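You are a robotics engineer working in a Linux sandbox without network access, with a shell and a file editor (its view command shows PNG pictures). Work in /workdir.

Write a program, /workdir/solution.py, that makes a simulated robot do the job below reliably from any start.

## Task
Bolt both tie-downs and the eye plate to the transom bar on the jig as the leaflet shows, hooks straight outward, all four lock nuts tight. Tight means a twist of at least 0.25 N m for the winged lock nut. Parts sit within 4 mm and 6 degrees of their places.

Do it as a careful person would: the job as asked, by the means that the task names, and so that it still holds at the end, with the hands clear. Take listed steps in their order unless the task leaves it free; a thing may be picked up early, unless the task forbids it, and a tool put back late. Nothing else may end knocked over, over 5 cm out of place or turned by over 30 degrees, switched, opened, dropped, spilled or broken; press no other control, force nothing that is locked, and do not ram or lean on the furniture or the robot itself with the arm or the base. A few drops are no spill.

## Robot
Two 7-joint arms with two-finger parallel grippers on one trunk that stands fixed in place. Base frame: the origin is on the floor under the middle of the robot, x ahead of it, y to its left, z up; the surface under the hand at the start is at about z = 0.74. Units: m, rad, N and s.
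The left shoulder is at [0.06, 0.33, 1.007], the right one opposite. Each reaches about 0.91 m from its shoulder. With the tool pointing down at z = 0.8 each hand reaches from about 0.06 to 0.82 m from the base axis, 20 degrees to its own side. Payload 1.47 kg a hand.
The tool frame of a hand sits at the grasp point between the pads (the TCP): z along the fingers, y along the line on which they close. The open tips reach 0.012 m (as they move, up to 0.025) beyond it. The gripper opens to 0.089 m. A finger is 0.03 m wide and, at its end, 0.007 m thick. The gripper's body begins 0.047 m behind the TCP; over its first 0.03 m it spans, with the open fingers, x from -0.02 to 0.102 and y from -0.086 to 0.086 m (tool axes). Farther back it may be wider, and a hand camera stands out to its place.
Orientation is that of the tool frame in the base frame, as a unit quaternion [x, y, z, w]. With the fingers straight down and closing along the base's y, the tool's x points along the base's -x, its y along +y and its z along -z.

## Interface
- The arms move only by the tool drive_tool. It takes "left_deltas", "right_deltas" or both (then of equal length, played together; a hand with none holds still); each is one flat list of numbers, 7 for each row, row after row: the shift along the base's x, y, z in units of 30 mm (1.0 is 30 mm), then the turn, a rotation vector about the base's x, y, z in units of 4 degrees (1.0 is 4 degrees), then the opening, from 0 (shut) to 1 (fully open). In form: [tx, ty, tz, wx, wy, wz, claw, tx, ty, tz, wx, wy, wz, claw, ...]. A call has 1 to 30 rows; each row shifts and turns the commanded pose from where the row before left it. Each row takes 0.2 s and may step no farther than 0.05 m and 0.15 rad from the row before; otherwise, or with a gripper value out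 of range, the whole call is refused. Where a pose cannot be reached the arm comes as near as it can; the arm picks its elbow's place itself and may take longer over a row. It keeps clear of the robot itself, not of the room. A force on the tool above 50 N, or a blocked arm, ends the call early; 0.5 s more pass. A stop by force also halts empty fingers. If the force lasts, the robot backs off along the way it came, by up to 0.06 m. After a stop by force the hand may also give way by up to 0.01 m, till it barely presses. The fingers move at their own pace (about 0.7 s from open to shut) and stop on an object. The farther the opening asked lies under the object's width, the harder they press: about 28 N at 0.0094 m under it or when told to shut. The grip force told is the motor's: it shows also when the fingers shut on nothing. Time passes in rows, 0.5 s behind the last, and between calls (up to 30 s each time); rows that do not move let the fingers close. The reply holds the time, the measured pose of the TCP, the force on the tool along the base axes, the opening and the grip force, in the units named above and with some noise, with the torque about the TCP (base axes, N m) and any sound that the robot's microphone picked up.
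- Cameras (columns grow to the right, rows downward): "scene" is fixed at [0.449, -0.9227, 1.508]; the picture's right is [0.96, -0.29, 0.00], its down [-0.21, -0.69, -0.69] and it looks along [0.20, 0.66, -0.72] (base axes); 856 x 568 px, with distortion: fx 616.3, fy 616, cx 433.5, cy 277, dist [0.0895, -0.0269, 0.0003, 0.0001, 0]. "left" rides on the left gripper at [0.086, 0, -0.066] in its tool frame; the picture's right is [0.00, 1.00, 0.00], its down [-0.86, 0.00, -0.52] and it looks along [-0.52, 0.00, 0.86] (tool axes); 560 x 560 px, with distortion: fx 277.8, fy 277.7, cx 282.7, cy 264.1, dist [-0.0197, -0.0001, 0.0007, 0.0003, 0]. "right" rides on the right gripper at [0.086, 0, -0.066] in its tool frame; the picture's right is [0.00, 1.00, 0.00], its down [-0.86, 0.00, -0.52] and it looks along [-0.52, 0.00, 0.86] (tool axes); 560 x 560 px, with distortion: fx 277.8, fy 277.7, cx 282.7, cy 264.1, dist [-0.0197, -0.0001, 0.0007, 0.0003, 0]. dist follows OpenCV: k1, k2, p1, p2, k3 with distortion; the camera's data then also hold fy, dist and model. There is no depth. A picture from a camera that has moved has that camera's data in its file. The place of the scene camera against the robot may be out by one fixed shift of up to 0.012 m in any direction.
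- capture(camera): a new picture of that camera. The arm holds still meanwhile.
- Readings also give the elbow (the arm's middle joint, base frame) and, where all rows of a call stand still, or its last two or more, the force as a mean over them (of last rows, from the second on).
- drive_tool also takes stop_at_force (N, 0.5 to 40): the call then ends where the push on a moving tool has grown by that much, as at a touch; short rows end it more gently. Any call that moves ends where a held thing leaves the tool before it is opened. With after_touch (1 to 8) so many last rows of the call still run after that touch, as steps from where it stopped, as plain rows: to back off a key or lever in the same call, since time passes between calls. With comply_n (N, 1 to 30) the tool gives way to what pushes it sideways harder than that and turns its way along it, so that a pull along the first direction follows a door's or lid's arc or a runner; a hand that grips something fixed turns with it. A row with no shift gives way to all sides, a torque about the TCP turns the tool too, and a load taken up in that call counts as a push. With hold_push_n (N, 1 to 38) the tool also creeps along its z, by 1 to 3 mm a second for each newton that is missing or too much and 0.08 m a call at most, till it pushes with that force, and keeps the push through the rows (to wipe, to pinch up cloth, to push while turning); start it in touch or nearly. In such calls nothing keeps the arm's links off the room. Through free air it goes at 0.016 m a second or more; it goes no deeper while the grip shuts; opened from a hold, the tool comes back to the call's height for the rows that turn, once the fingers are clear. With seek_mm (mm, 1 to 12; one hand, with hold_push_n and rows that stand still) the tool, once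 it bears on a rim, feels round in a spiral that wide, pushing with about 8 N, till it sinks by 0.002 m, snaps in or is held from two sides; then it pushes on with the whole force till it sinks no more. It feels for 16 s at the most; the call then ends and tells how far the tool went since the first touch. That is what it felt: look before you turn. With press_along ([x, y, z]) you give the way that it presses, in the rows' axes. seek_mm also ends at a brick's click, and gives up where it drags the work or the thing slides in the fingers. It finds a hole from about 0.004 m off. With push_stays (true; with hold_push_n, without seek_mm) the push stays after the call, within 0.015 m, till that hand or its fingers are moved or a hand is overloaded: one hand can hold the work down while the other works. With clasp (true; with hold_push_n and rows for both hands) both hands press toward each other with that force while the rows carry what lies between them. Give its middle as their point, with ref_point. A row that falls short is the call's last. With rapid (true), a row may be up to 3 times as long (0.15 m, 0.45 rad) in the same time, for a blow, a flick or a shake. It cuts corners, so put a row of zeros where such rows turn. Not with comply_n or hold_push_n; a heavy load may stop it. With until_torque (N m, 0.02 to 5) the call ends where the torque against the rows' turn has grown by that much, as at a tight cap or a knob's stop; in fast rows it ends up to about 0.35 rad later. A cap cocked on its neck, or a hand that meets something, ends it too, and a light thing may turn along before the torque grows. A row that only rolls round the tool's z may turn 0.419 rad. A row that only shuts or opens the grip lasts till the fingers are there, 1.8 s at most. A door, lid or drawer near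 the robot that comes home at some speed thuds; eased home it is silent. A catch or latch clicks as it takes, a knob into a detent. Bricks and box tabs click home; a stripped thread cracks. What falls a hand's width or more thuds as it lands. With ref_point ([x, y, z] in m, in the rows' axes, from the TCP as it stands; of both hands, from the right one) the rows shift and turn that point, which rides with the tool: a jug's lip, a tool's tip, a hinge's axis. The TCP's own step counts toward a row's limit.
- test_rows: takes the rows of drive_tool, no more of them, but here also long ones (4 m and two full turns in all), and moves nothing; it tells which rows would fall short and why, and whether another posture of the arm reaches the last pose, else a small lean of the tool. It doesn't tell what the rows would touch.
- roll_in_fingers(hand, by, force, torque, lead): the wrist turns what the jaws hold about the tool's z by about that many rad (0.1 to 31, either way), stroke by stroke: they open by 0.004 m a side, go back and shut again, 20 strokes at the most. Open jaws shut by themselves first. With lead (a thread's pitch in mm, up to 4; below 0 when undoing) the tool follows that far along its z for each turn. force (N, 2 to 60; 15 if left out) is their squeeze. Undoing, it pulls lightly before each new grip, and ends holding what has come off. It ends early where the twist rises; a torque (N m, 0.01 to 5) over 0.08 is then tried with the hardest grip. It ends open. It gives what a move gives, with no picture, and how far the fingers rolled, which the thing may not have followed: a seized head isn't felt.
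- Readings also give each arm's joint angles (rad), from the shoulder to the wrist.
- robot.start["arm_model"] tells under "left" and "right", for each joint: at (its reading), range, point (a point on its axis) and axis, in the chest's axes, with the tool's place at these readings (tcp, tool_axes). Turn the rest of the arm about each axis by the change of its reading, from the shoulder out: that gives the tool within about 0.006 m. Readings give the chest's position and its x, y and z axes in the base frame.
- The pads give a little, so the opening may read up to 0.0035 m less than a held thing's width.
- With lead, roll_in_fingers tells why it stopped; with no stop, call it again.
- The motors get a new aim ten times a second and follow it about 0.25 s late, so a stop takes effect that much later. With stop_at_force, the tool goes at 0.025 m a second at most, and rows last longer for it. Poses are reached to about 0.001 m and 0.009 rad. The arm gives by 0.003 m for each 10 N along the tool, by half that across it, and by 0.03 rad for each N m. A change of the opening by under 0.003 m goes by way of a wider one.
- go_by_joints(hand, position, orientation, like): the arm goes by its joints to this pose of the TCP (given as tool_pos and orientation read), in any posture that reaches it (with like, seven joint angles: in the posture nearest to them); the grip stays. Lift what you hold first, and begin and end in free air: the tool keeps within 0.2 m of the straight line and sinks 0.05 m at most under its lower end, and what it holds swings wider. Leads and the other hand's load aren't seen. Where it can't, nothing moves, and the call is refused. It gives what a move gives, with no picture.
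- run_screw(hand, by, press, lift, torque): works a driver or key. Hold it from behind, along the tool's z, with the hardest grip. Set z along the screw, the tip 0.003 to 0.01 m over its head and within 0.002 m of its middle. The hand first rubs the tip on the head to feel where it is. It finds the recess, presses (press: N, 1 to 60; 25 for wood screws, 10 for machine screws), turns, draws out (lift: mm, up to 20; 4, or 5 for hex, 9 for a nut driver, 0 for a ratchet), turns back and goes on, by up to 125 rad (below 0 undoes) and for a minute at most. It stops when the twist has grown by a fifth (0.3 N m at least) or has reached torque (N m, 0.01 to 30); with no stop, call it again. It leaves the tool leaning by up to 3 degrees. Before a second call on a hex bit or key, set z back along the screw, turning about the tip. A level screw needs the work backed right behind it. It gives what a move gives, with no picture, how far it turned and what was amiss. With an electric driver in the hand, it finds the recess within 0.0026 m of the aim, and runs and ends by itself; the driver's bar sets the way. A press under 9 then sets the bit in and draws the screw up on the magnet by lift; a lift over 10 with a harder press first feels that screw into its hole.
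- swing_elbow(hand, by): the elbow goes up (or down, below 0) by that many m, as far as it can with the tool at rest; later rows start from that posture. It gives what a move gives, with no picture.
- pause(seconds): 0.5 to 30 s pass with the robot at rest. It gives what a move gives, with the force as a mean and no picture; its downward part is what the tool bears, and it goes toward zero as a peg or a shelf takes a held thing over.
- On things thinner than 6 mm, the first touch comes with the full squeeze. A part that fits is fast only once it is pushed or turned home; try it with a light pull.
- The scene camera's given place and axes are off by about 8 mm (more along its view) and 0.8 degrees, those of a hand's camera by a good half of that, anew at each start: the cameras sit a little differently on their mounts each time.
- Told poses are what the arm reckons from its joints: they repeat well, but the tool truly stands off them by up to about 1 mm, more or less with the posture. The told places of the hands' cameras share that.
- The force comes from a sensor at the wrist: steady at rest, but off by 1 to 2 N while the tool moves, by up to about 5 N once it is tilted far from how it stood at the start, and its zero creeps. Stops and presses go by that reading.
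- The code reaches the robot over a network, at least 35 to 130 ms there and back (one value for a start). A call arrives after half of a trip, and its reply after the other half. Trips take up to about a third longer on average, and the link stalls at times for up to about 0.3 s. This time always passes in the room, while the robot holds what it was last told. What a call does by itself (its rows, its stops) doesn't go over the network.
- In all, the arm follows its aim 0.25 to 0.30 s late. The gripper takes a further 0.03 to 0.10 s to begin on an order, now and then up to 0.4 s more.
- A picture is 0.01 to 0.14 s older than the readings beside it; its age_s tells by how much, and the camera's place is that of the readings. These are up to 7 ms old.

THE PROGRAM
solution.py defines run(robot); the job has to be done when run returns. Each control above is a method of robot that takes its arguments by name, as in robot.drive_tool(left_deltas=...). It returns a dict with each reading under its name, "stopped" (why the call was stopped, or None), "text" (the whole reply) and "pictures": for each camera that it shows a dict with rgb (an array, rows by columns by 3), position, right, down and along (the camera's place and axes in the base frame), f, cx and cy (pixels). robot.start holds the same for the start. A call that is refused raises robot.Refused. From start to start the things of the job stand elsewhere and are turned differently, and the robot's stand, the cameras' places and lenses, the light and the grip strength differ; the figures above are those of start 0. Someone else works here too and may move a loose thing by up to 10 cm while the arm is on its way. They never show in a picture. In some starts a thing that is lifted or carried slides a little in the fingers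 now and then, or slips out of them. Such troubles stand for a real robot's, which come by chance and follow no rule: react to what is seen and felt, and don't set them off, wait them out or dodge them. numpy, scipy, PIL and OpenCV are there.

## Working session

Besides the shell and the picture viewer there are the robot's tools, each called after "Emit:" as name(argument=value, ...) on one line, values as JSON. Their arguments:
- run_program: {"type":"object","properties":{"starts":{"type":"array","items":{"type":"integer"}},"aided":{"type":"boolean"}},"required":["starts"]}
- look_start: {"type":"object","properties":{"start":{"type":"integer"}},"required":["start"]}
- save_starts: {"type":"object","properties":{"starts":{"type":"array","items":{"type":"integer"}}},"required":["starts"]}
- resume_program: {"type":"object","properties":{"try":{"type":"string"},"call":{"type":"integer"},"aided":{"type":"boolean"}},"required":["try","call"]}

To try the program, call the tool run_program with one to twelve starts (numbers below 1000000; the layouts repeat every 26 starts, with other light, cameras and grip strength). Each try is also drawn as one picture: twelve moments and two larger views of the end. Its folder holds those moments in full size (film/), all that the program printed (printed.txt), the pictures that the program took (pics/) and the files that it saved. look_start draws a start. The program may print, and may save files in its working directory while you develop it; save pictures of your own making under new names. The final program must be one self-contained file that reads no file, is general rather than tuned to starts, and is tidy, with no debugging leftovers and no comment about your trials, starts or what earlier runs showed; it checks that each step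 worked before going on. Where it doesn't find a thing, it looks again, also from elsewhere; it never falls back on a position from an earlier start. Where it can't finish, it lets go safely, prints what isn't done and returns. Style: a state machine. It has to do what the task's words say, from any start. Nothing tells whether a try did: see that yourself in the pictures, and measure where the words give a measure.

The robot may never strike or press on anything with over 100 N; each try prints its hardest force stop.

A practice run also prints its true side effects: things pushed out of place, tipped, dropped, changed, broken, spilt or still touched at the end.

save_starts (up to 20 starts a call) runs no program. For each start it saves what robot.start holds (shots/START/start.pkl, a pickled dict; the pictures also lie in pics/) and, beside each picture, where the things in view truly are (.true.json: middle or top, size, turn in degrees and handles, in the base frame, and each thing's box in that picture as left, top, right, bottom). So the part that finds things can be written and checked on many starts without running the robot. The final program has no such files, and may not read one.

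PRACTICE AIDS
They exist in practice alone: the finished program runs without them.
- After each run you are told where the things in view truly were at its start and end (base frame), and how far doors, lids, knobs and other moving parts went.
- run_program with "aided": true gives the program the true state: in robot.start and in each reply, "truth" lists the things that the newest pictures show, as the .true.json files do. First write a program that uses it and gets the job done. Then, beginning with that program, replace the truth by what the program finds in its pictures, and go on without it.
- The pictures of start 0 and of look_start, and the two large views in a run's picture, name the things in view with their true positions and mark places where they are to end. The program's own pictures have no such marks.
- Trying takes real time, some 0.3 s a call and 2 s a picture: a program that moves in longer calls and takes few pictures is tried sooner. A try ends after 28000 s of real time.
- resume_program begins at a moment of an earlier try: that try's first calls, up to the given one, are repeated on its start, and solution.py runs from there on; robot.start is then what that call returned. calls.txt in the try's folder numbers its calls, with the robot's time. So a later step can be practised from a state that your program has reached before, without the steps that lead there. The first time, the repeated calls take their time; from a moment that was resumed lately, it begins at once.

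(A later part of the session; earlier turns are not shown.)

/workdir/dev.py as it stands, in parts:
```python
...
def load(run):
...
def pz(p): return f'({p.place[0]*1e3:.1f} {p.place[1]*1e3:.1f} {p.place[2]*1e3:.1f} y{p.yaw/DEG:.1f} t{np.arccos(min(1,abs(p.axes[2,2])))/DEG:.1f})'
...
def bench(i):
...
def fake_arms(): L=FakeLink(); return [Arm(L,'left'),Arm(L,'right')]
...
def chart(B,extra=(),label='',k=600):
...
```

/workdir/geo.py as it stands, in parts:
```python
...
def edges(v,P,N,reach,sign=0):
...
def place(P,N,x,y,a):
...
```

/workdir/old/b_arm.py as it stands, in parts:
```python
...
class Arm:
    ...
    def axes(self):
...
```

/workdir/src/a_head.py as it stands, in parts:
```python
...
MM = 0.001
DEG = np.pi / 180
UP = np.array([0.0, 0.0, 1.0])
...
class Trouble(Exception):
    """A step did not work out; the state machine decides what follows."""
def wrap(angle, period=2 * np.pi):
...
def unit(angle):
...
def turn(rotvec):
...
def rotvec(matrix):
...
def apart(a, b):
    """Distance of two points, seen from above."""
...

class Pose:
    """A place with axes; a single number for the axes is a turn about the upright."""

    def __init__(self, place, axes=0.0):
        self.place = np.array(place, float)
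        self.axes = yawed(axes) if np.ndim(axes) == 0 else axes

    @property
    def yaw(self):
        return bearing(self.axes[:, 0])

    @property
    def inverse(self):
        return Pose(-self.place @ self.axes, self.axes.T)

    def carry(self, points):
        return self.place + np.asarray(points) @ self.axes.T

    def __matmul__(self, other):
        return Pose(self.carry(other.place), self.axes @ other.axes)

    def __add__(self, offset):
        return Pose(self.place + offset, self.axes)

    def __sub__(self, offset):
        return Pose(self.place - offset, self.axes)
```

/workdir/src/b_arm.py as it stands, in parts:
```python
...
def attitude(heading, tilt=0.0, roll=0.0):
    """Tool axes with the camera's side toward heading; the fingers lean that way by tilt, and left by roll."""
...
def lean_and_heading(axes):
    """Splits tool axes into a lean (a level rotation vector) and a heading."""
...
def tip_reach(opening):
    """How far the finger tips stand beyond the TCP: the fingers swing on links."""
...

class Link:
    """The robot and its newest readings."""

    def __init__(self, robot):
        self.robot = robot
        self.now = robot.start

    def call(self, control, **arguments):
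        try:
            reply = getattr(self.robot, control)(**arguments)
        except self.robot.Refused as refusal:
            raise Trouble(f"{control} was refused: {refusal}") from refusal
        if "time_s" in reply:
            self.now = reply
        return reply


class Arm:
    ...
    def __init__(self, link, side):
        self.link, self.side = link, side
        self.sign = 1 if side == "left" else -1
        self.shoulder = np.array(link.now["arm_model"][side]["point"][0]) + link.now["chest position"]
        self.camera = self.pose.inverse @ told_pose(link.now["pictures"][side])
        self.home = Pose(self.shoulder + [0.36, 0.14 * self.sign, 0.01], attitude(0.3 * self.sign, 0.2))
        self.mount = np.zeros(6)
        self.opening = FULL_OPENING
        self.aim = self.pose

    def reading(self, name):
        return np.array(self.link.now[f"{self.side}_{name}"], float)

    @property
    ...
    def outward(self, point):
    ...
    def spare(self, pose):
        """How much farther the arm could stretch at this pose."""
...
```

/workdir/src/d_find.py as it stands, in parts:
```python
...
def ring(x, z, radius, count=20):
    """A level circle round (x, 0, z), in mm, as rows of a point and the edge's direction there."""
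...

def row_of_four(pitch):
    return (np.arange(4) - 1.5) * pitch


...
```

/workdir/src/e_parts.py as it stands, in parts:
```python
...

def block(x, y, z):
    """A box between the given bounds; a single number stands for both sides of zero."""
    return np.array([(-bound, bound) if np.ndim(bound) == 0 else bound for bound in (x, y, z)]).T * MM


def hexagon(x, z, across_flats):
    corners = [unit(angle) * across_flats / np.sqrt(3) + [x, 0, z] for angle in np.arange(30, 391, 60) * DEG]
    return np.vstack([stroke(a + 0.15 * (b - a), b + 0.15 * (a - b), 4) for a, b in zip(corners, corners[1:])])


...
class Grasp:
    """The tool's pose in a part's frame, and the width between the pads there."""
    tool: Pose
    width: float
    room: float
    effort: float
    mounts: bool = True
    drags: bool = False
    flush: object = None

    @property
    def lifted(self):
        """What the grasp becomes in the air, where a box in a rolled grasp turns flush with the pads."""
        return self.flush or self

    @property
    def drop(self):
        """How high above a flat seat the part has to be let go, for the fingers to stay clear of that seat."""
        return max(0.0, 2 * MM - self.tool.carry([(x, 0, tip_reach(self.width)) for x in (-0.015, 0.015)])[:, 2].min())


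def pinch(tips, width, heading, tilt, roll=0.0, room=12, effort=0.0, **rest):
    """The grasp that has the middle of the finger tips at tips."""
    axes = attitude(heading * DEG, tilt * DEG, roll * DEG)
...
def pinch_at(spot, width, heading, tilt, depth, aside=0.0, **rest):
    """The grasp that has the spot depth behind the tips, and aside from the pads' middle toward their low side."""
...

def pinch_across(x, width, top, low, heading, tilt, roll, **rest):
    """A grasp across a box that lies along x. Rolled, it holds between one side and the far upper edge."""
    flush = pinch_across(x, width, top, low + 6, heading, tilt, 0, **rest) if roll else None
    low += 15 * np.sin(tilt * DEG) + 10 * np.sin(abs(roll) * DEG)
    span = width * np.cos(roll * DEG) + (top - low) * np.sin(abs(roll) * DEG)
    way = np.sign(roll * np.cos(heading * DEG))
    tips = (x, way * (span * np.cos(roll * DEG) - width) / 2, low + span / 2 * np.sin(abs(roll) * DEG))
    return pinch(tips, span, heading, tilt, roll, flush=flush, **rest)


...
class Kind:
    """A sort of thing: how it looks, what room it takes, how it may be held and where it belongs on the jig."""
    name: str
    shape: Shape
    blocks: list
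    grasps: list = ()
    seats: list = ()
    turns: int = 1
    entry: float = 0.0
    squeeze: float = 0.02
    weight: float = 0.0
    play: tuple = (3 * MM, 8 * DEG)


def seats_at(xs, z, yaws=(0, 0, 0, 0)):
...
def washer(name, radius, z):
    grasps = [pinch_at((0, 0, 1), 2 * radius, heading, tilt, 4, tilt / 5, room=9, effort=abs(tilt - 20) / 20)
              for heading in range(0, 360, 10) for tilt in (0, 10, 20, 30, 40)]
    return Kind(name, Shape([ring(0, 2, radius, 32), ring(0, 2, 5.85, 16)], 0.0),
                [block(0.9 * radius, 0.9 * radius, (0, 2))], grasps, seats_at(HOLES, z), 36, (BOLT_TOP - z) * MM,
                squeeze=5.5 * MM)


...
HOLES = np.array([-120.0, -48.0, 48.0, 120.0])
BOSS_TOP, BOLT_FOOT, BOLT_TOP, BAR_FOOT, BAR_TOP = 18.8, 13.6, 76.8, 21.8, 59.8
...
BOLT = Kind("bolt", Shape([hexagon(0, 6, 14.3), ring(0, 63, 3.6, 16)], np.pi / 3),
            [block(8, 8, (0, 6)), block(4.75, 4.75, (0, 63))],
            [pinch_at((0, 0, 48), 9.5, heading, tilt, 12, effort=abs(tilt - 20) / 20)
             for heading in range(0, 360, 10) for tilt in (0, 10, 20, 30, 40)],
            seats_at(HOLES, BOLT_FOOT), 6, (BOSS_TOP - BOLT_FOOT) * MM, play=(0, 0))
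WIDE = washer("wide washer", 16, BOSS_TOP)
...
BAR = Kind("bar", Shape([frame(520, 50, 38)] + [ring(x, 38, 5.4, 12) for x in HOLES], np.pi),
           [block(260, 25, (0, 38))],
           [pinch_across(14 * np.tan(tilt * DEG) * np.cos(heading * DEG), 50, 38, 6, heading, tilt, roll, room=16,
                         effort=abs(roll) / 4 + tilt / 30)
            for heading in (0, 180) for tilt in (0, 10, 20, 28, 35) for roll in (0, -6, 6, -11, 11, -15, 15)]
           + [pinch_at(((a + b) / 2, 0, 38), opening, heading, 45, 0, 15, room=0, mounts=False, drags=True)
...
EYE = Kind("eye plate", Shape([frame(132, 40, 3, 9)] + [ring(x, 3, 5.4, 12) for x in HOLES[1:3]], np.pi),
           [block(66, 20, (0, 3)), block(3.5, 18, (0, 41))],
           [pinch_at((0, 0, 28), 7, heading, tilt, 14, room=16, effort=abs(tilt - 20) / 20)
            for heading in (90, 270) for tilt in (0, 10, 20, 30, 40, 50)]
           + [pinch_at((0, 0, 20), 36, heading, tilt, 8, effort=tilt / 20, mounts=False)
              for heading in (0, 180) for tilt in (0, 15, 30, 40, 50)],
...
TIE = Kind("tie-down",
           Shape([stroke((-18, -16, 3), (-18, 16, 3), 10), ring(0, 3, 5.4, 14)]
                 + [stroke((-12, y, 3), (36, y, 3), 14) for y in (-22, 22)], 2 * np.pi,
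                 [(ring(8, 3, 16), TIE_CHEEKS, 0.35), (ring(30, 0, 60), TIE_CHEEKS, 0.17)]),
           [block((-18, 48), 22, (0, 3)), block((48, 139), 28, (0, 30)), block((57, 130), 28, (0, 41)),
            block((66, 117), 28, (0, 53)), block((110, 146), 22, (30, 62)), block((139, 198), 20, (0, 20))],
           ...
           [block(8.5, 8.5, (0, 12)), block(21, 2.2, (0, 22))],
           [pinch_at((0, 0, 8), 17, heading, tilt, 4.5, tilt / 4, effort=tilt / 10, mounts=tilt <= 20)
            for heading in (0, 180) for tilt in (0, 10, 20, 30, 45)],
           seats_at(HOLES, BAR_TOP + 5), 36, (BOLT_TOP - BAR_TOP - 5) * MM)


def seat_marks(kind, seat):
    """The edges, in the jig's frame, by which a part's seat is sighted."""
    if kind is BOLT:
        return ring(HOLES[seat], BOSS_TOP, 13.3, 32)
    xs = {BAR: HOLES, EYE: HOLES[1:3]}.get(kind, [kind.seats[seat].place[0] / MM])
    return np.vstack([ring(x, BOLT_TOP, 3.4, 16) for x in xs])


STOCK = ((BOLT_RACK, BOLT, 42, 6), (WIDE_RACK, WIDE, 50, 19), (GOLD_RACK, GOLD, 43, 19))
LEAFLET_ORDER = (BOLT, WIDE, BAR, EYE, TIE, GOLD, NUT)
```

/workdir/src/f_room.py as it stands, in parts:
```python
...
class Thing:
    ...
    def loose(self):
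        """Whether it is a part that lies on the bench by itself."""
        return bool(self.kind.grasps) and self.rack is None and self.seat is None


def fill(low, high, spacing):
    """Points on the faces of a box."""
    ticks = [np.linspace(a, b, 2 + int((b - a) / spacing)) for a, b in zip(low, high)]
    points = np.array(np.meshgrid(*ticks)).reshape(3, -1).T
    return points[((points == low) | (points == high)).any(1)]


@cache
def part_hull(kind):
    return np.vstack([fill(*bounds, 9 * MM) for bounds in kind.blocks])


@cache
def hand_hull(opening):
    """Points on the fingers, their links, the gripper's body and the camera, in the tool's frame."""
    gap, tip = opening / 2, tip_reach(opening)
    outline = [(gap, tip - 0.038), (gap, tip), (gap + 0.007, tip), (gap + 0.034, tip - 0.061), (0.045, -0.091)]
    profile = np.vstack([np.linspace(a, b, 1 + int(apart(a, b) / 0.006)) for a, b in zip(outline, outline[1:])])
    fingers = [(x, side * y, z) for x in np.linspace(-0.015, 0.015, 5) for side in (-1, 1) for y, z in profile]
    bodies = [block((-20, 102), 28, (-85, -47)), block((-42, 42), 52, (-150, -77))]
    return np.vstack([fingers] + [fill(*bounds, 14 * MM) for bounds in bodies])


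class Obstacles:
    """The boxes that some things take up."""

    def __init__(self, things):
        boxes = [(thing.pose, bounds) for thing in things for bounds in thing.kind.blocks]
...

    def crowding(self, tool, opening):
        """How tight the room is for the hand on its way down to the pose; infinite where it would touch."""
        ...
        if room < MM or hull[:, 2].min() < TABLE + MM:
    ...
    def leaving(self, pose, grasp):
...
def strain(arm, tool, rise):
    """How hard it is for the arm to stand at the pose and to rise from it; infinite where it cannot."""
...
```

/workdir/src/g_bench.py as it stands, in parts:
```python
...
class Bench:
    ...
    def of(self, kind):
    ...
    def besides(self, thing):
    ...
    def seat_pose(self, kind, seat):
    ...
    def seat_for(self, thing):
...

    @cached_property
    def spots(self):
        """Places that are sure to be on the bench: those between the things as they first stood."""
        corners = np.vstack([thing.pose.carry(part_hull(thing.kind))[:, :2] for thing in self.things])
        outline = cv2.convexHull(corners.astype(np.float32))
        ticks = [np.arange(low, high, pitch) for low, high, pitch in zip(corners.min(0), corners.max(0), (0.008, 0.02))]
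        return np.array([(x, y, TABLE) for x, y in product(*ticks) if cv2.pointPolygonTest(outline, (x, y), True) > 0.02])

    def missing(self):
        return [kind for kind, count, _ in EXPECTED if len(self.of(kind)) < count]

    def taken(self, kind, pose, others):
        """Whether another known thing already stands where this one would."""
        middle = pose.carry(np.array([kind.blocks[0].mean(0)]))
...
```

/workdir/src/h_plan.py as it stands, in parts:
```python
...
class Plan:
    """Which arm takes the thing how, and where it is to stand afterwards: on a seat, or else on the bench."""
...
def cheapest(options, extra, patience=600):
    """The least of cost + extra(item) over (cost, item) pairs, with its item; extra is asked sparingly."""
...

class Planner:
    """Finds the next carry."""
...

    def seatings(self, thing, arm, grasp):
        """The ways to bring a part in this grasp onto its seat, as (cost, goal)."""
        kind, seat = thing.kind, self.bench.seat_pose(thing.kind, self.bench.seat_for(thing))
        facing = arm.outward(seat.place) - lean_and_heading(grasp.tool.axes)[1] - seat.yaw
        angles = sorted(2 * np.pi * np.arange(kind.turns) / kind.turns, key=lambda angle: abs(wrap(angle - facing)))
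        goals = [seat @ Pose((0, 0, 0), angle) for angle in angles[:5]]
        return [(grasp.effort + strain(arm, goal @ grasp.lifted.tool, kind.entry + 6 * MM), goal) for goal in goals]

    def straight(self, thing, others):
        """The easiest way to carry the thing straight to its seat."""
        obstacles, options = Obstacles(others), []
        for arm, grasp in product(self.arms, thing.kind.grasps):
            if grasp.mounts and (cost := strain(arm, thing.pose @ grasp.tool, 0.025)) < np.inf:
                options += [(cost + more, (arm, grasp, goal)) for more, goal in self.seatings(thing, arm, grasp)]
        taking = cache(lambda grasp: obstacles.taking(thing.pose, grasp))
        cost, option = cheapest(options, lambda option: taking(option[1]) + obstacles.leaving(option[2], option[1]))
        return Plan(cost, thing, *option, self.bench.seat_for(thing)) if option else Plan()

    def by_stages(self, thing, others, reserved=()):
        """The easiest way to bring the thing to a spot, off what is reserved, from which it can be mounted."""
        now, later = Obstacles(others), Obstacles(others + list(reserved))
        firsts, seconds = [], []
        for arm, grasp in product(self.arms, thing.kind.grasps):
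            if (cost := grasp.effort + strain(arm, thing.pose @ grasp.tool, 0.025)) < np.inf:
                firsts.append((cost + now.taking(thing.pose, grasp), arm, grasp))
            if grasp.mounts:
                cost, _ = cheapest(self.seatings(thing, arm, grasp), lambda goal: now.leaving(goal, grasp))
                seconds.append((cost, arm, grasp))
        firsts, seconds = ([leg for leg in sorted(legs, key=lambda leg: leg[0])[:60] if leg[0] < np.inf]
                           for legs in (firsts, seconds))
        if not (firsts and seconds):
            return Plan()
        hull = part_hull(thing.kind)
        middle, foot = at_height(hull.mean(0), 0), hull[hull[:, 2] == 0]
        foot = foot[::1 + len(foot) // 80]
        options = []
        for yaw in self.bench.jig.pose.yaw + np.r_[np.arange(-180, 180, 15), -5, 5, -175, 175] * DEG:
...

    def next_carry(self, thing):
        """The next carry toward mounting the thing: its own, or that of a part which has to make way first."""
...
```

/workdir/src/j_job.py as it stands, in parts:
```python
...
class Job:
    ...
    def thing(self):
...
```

View /workdir/view/a.png

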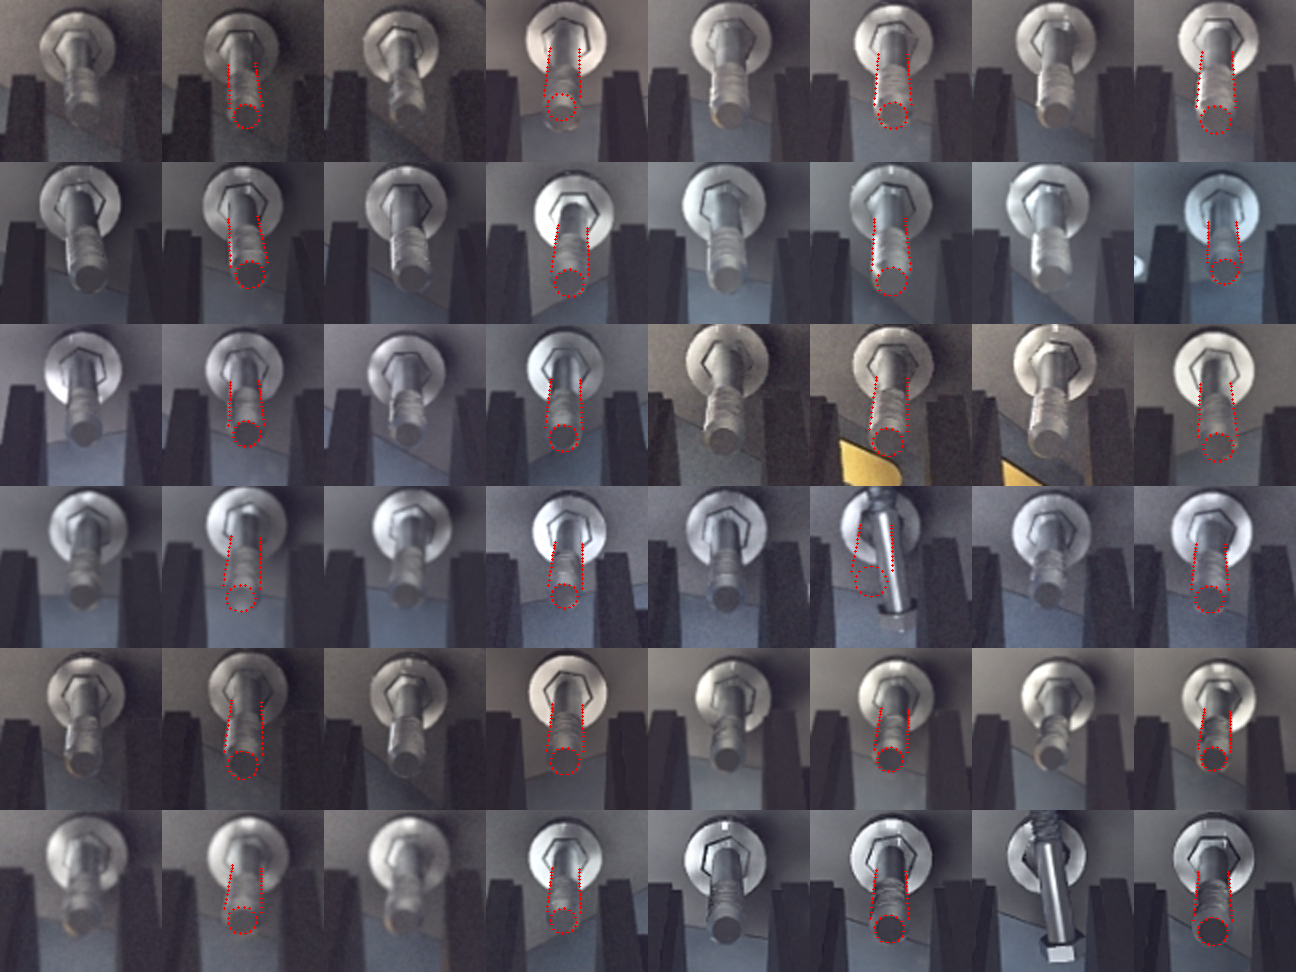

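```bash
cd /workdir && mkdir -p old/v1 && cp src/*.py old/v1/ && python3 - <<'EOF'
import re
def sub(path, old, new):
    s=open(path).read(); assert s.count(old)==1,(path,old,s.count(old)); open(path,'w').write(s.replace(old,new))

# ---- arm
sub('src/b_arm.py','''    @property
    def force(self):
        return self.reading("ft_force")
''','''    @property
    def holds(self):
        """Whether something keeps the fingers from closing as far as they were told."""
        return self.width > self.opening + 2 * MM

    @property
    def twist(self):
        """The torque against a clockwise turn about the tool's axis."""
        return -self.reading("wrist_torque") @ self.pose.axes[:, 2]

    def hull(self, pose):
        return pose.carry(hand_hull(round(max(self.opening, self.width), 3)))
''')
sub('src/b_arm.py','''                self.aim = self.pose
                return stopped
''','''                self.aim = self.pose
                if "left the tool" in stopped:
                    raise Trouble("the part has slipped out of the fingers")
                return stopped
''')
s=open('src/f_room.py').read()
hh=s[s.index('@cache\ndef hand_hull'):s.index('class Obstacles')]
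fl=s[s.index('def fill('):s.index('@cache\ndef part_hull')]
open('src/f_room.py','w').write(s.replace(hh,'').replace(fl,''))
s=open('src/e_parts.py').read(); bl=s[s.index('def block('):s.index('def hexagon')]
open('src/e_parts.py','w').write(s.replace(bl,''))
sub('src/a_head.py','class Pose:',bl.replace('the given bounds;','the given bounds in mm;')+fl+'class Pose:')
sub('src/b_arm.py','class Link:',hh+'class Link:')

# ---- parts
sub('src/e_parts.py','''    flush: object = None
''','''    flush: object = None
    sink: float = 0.0
''')
sub('src/e_parts.py','''    @property
    def drop(self):
        """How high above a flat seat the part has to be let go, for the fingers to stay clear of that seat."""
        return max(0.0, 2 * MM - self.tool.carry([(x, 0, tip_reach(self.width)) for x in (-0.015, 0.015)])[:, 2].min())
''','''    @cached_property
    def drop(self):
        """How high above a flat seat the part has to be let go, for the fingers to stay clear of that seat."""
        lowest = self.tool.carry([(x, 0, tip_reach(self.width)) for x in (-0.015, 0.015)])[:, 2].min()
        return max(0.0, 1.1 * MM - lowest)

    def held(self, reached):
        """The part's pose in the tool's frame, once the pads have centred it from where the tool reached."""
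        closing, lifted = self.tool.axes[:, 1], self.lifted.tool
        shift, swing = reached.place - self.tool.place, rotvec(reached.axes @ self.tool.axes.T)
        return Pose(lifted.place + shift - closing * (closing @ shift),
                    turn(closing * (closing @ swing)) @ lifted.axes).inverse
''')
sub('src/e_parts.py','''def pinch_across(''','''def pinch_shallow(z, width, heading, tilt, **rest):
    """A grasp on a part's upright axis at the height z, with the finger tips reaching little beyond."""
    return pinch_at((0, 0, z), width, heading, tilt, 3.5, min(tilt / 2.2, 9.3), **rest)


def pinch_flat(width, heading, tilt, **rest):
    """A grasp for a thin part on the bench: the finger tips' low corner goes down until it touches."""
    ahead = 15 * attitude(heading * DEG, tilt * DEG)[:, 0]
    behind = 15 if tilt == 0 else 0.3 / np.tan(tilt * DEG)
    return pinch(ahead - behind * unit(heading * DEG) + 1.2 * UP, width, heading, tilt, sink=3.5 * MM, **rest)


def pinch_across(''')
sub('src/e_parts.py','''    play: tuple = (3 * MM, 8 * DEG)
''','''    twist: float = 0.0
''')
sub('src/e_parts.py','''    grasps = [pinch_at((0, 0, 1), 2 * radius, heading, tilt, 4, tilt / 5, room=9, effort=abs(tilt - 20) / 20)
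              for heading in range(0, 360, 10) for tilt in (0, 10, 20, 30, 40)]
''','''    headings = range(0, 360, 10)
    grasps = [pinch_shallow(1, 2 * radius, heading, tilt, room=9, effort=abs(tilt - 20) / 20)
              for heading in headings for tilt in (0, 10, 20, 30, 40)]
    grasps += [pinch_flat(2 * radius, heading, tilt, room=7, effort=20 + tilt / 10)
               for heading in headings for tilt in (0, 15, 30)]
''')
sub('src/e_parts.py',", play=(0, 0))",")")
sub('src/e_parts.py','''           [pinch_at((0, 0, 8), 17, heading, tilt, 4.5, tilt / 4, effort=tilt / 10, mounts=tilt <= 20)
            for heading in (0, 180) for tilt in (0, 10, 20, 30, 45)],
           seats_at(HOLES, BAR_TOP + 5), 36, (BOLT_TOP - BAR_TOP - 5) * MM)
''','''           [pinch_shallow(8, 17, heading + skew, tilt, room=14, effort=tilt / 15 + abs(skew) / 20, mounts=tilt <= 20)
            for heading in (0, 180) for skew in (0, -18, 18) for tilt in (0, 10, 20, 30, 45)]
           + [pinch_at((0, 0, 18), 42, heading, tilt, 8, effort=2 + tilt / 15, mounts=False)
              for heading in (90, 270) for tilt in (0, 15, 30, 45)],
           seats_at(HOLES, BAR_TOP + 5), 36, (BOLT_TOP - BAR_TOP - 5) * MM, twist=80 * DEG)
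''')
s=open('src/e_parts.py').read()
old=s[s.index('def seat_marks'):s.index('STOCK =')]
sub('src/e_parts.py',old,'''def seat_marks(kind, seat):
    """The edges, in the jig's frame, of what a part has to meet: a socket's boss, or the tips of bolts."""
    if kind is BOLT:
        return ring(HOLES[seat], BOSS_TOP, 13.3, 32)
    xs = {BAR: HOLES, EYE: HOLES[1:3]}.get(kind, [kind.seats[seat].place[0] / MM])
    return np.vstack([ring(x, BOLT_TOP, 3.4, 16) for x in xs])


''')

# ---- room
sub('src/f_room.py','''    def crowding(''','''    def hide(self, points, eye):
        """Which of the points lie behind a box, seen from the eye."""
        starts = np.einsum("pbi,bij->pbj", points[:, None] - self.middles, self.axes)
        ways = np.einsum("pi,bij->pbj", eye - points, self.axes) + 1e-9
        shares = np.stack([(-self.halves - starts) / ways, (self.halves - starts) / ways])
        return (shares.max(0).min(2) > np.maximum(shares.min(0).max(2), 0.02)).any(1)

    def crowding(''')
sub('src/d_find.py','''def row_of_four(''','''def carried(pose, edges):
    return np.hstack([pose.carry(edges[:, :3]), edges[:, 3:] @ pose.axes.T])


def row_of_four(''')

# ---- plan
s=open('src/h_plan.py').read()
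old=s[s.index('    def seatings('):s.index('        if not (firsts and seconds)')]
sub('src/h_plan.py',old,'''    def seatings(self, thing, arm, grasp):
        """The ways to bring a part in this grasp onto its seat, as (cost, goal)."""
        kind, seat = thing.kind, self.bench.seat_pose(thing.kind, self.bench.seat_for(thing))
        facing = arm.outward(seat.place) + kind.twist / 2 - lean_and_heading(grasp.tool.axes)[1] - seat.yaw
        angles = sorted(2 * np.pi * np.arange(kind.turns) / kind.turns, key=lambda angle: abs(wrap(angle - facing)))
        return [(grasp.effort + max(strain(arm, pose @ grasp.lifted.tool, kind.entry + 6 * MM)
                                    for pose in twisted(kind, goal)), goal)
                for goal in (seat @ Pose((0, 0, 0), angle) for angle in angles[:5])]

    def straight(self, thing, others):
        """The easiest way to carry the thing straight to its seat."""
        obstacles, options = Obstacles(others), []
        for arm, grasp in product(self.arms, thing.grasps):
            if grasp.mounts and (cost := strain(arm, thing.pose @ grasp.tool, 0.025)) < np.inf:
                options += [(cost + more, (arm, grasp, goal)) for more, goal in self.seatings(thing, arm, grasp)]
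        taking = cache(lambda grasp: obstacles.taking(thing.pose, grasp))
        cost, option = cheapest(options, lambda option: taking(option[1]) + max(
            obstacles.leaving(pose, option[1]) for pose in twisted(thing.kind, option[2])))
        return Plan(cost, thing, *option, self.bench.seat_for(thing)) if option else Plan()

    def by_stages(self, thing, others, reserved=(), holding=None):
        """The easiest way to bring the thing to a spot, off what is reserved, from which it can be mounted.

        holding is the plan by which it has been taken up already.
        """
        now, later = Obstacles(others), Obstacles(others + list(reserved))
        if holding:
            firsts = [(0.0, holding.arm, holding.grasp)]
        else:
            firsts = [(cost + now.taking(thing.pose, grasp), arm, grasp) for arm, grasp in product(self.arms, thing.grasps)
                      if (cost := grasp.effort + strain(arm, thing.pose @ grasp.tool, 0.025)) < np.inf]
        seconds = [(cheapest(self.seatings(thing, arm, grasp), lambda goal: now.leaving(goal, grasp))[0], arm, grasp)
                   for arm, grasp in product(self.arms, thing.kind.grasps) if grasp.mounts and not grasp.drop]
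        firsts, seconds = ([leg for leg in sorted(legs, key=lambda leg: leg[0])[:60] if leg[0] < np.inf]
                           for legs in (firsts, seconds))
''')
sub('src/h_plan.py','''class Planner:''','''def twisted(kind, goal):
    """The poses that a part takes on its seat while it is held."""
    return [goal @ Pose((0, 0, 0), -angle) for angle in {0.0, kind.twist}]


class Planner:''')
sub('src/h_plan.py','''    def next_carry(self, thing):''','''    def next_step(self, kind):
        """The next carry toward mounting the parts of a kind, the easiest of them first."""
        waiting = sorted(self.bench.waiting(kind), key=lambda thing: self.straight(thing, self.bench.besides(thing)).cost)
        return next((plan for plan in map(self.next_carry, waiting) if plan.thing), Plan())

    def next_carry(self, thing):''')
sub('src/f_room.py','''        return bool(self.kind.grasps) and self.rack is None and self.seat is None
''','''        return bool(self.kind.grasps) and self.rack is None and self.seat is None

    @property
    def grasps(self):
        """The grasps that suit it where it stands: only over a rack can the fingers reach below it."""
        return [grasp for grasp in self.kind.grasps if not (grasp.sink if self.rack else grasp.drop)]
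''')
EOF
sed -i 's/effort=20 + tilt \/ 10/effort=tilt \/ 10/' src/e_parts.py
cat > t2.py <<'EOF'
from dev import *
import multiprocessing as mp
KS=[globals()[k] for k in sys.argv[1:] if not k.isdigit()]; I=[int(k) for k in sys.argv[1:] if k.isdigit()] or range(26)
def d(p): return f'{p.arm.side[0]}{"D" if p.grasp.drags else "W" if abs(p.grasp.width-.042)<1e-4 else ""}{np.arccos(min(1,-p.grasp.lifted.tool.axes[2,2]))/DEG:.0f}'+(f'/{np.arcsin(abs(p.grasp.tool.axes[2,1]))/DEG:.0f}' if p.grasp.flush else '')+f':{p.cost:.0f}'
def job(i):
    B=bench(i); P=Planner(fake_arms(),B); s=f'{i:2d}'; t0=time.time(); B.spots
    for K in LEAFLET_ORDER:
        if K in KS: s+=' | '+K.name[:3]
        while B.waiting(K):
            t=B.waiting(K)[0]
            if K in KS:
                p=P.next_step(K)
                if p.thing is None: s+=' --'
                else:
                    t=p.thing; s+=' '+('' if t.kind is K else '['+t.kind.name[:3]+']')+d(p)
                    if p.seat is None: t.pose=p.goal; t.shifts+=1; s+='>'; continue
            t.seat=B.seat_for(t); t.pose=B.seat_pose(K,t.seat)
    return s.replace('> ','>')+f' {time.time()-t0:.0f}s'
with mp.Pool(2) as p: print('\n'.join(p.map(job,I,1)))
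EOF
export OMP_NUM_THREADS=1; time python3 t2.py BAR EYE TIE NUT
```

```text
 0 | bar [win]r20:4>rD45:4>r28:2 | eye r30:1 | tie l0:2 r30:4>r0:2 | win r0:1 r0:2 r10:2 r30:4>r0:1 5s
 1 | bar [eye]r0:1>lD45:3>l35:3 | eye r20:0 | tie l20:1 r0:3>r0:2 | win r0:1 r0:2 r20:5 rW45:8>l0:1 4s
 2 | bar rD45:3>l28:2 | eye r40:1 | tie l0:2 r20:4>r0:2 | win r0:1 r0:2 r10:2 r20:4 4s
 3 | bar [eye]r20:2>rD45:6>r35/6:4 | eye r20:0 | tie r10:1 l10/8:5>l30:2 | win r0:1 r10:2 r20:3 rW15:8>l20:4 6s
 4 | bar [win]l30:4>l20/15:6 | eye r20:0 | tie l10:1 [win]rW0:4>r40:4>r0:1 | win l0:1 r0:1 r10:2 r45:5>l0:1 6s
 5 | bar rD45:4>r20/6:3 | eye r30:3 | tie l10:3>l10:2 r20:4>r0:2 | win r0:1 r10:2 r20:5 r30:5>r0:1 5s
 6 | bar [win]r0:1>lD45:4>l28/6:4 | eye r20:0 | tie l0:2 r10:3>r0:2 | win r0:1 r0:1 r10:3 l10:4 6s
 7 | bar r28/15:6 | eye r20:1 | tie l0:1 r20:3>r0:2 | win r0:2 r0:2 rW45:8>r10:2 r45:7>l0:1 6s
 8 | bar [tie]l0:3>[win]r0:2>rD45:4>l35:3 | eye r30:5 | tie l0:1 [win]r0:1>r20:4>r0:2 | win r0:1 r0:1 r10:2 r30:5>r10:2 13s
 9 | bar rD45:5>l35:2 | eye r20:0 | tie l40:3 r20:4>r0:2 | win r0:2 r0:2 l0:2 rW0:11>r10:2 6s
10 | bar r10/11:4 | eye r40:1 | tie r10:2 l30:4>l0:2 | win r0:2 r10:2 r10:2 r0:3 1s
11 | bar [win]r0:1>rD45:4>l28:2 | eye r15:2>r20:0 | tie l0:1 r20:4>r0:2 | win r0:1 r0:1 r10:4 rW15:5>l0:1 8s
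12 | bar lD45:4>l28/6:3 | eye r20:1 | tie r20:3>r0:2 l40:5>l0:2 | win l0:1 r0:2 r10:2 rW45:8>l0:1 5s
13 | bar rD45:9>r35/15:7 | eye r20:0 | tie l30:4 r20:4>r0:2 | win r10:2 r10:2 r20:4 r0:5>l20:4 4s
14 | bar [tie]l10:2>[win]r0:3>rD45:4>r28:2 | eye r20:1 | tie l0:1 r0:3>r0:2 | win r0:2 r20:3 l20:4 r45:4>r0:1 8s
15 | bar [eye]r20:1>rD45:7>r28/15:6 | eye r20:0 | tie r10:3>r0:2 l10:4>l30:3 | win r0:1 r10:2 r20:5 r45:11>r20:3 7s
16 | bar l35/11:5 | eye r15:1>r20:0 | tie r0:2 l0:2 | win r0:2 r20:4 r45:7>r10:2 r10:4>l0:1 3s
17 | bar rD45:6>r35/11:6 | eye r20:0 | tie l0:1 r10:3>r0:2 | win r0:1 r0:1 r10:3 r45:4>r0:1 4s
18 | bar [win]r0:2>lD45:3>l28:2 | eye r0:1 | tie r30:6>r0:2 -- | win l0:1 r0:2 r0:2 r10:2 4s
19 | bar rD45:4>r28:2 | eye r20:1 | tie l40:3 r20:4>r0:2 | win r0:1 r0:1 r45:5>r10:2 r45:8>l0:1 9s
20 | bar l35/6:3 | eye r20:0 | tie l30:2 r40:3 | win r0:1 l0:1 r10:2 lW30:8>l0:1 2s
21 | bar [win]r0:3>lD45:11>l35/15:10 | eye r30:2>r20:0 | tie l10:1 r20:4>r0:2 | win l10:2 r10:2 r0:4>l20:3 r30:5>r20:3 15s
22 | bar r20/11:5 | eye r40:1 | tie l0:2 r10:3>r0:2 | win r0:2 l0:2 r10:2 rW45:8>r0:1 2s
23 | bar rD45:6>r35/6:4 | eye r50:9>r20:0 | tie l30:6 [win]rW0:4>r40:6>r0:2 | win r0:2 r10:2 r10:4 r45:4>r0:1 7s
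24 | bar [eye]r0:1>rD45:5>r28:2 | eye r20:0 | tie r40/8:6>r0:2 l0/8:5>l40:2 | win r0:1 r0:1 r20:4 r20:5 6s
25 | bar [tie]l0:2>[eye]r0:2>rD45:4>r28:2 | eye r20:0 | tie l0:1 r0:3 | win r0:1 l10:2 r10:3 rW30:6>r0:1 5s
real	1m15.486s
user	2m27.308s
sys	0m1.996s
```

```bash
cd /workdir && export OMP_NUM_THREADS=1 && cat > t.py <<'EOF'
from dev import *
for run in sorted(glob.glob('runs/01[4-7]_*')):
    try: V=load(run)
    except Exception as e: continue
    seen={}
    for v in V:
        for t in v.truth or []:
            if any(k in t['name'] for k in('tie-down','eye','bar','nut','strip','rack')):
                key=(t['name'],tuple(np.round(np.array(t['centre'][:2])/0.02).astype(int)))
                seen.setdefault(key,[t['centre'],v.t,v.t])[2]=v.t
    T=[(c,round(a),round(b)) for (n,_),(c,a,b) in seen.items() if 'tie' in n]
    if len(T)>2 and '017' not in run: print(run,T)
print({n for (n,_) in seen})
B=bench(18); A=fake_arms()
for t in B.of(TIE): print(pz(t.pose),[round(apart(a.shoulder,t.pose.carry((.093,0,0))),3) for a in A],[round(wrap(t.pose.yaw-a.outward(t.pose.carry((.093,0,0))))/DEG) for a in A])
cv2.imwrite('view/a.png',chart(B,label='18'))
EOF
python3 t.py
```

```text
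runs/014_start0 [([0.701, 0.31, 0.771], 321, 462), ([0.81, -0.614, 0.771], 321, 372), ([0.765, -0.57, 0.771], 376, 378), ([0.739, -0.578, 0.771], 389, 400), ([0.76, -0.58, 0.771], 403, 575), ([0.686, 0.095, 0.861], 466, 472), ([0.703, 0.086, 0.782], 474, 575)]
runs/016_start34 [([0.645, 0.246, 0.771], 10, 230), ([0.785, -0.489, 0.771], 10, 295), ([0.667, 0.317, 0.771], 236, 295)]
{'gold eye plate', 'transom bar', 'retractable tie-down'}
(754.8 -469.1 740.0 y-20.5 t0.0) [np.float64(1.141), np.float64(0.801)] [26, -8]
(914.8 284.6 740.0 y109.1 t0.0) [np.float64(0.825), np.float64(1.083)] [106, 69]
```

View /workdir/view/a.png

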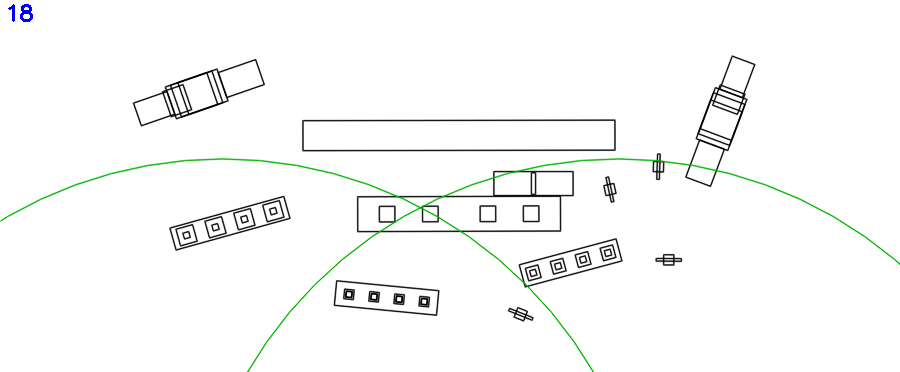

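```bash
cd /workdir && export OMP_NUM_THREADS=1 && cat > t.py <<'EOF'
from dev import *
B=bench(18); a=fake_arms()[0]; t=B.of(TIE)[1]; O=Obstacles(B.besides(t))
for roll in (-22,-25,-28,-31):
  for tilt in (0,10,20,30):
    g=pinch_across(93 + 10 * np.tan(tilt * DEG) * -1, 56, 50, 5, 180, tilt, -roll, room=14)
    T=t.pose@g.tool; P=g.tool.carry([(0,s*g.width/2,tip_reach(g.width)) for s in(-1,1)])
    print(roll,tilt,round(a.spare(T)*1e3,1),round(a.spare(T+.025*UP)*1e3,1),O.taking(t.pose,g),np.round(P[:,2]*1e3),round(g.width*1e3))
EOF
python3 t.py
```

```text
-22 0 -18.8 -18.3 0.0 [34.  9.] 67
-22 10 -8.6 -8.0 0.0 [36. 11.] 66
-22 20 -3.6 -2.6 0.0 [38. 14.] 65
-22 30 -3.8 -2.4 0.0 [40. 16.] 65
-25 0 -8.0 -7.2 0.0 [38.  9.] 68
-25 10 1.9 2.9 0.0 [40. 12.] 67
-25 20 6.5 7.8 0.0 [42. 14.] 66
-25 30 5.7 7.4 0.0 [44. 17.] 65
-28 0 2.4 3.4 0.0 [42. 10.] 68
-28 10 12.1 13.3 0.0 [44. 12.] 67
-28 20 16.2 17.8 0.0 [46. 15.] 66
-28 30 14.9 16.8 0.0 [48. 17.] 65
-31 0 12.3 13.7 0.0 [45. 10.] 69
-31 10 21.7 23.4 0.0 [47. 13.] 67
-31 20 25.5 27.4 0.0 [49. 15.] 66
-31 30 23.7 25.9 0.0 [51. 18.] 65
```

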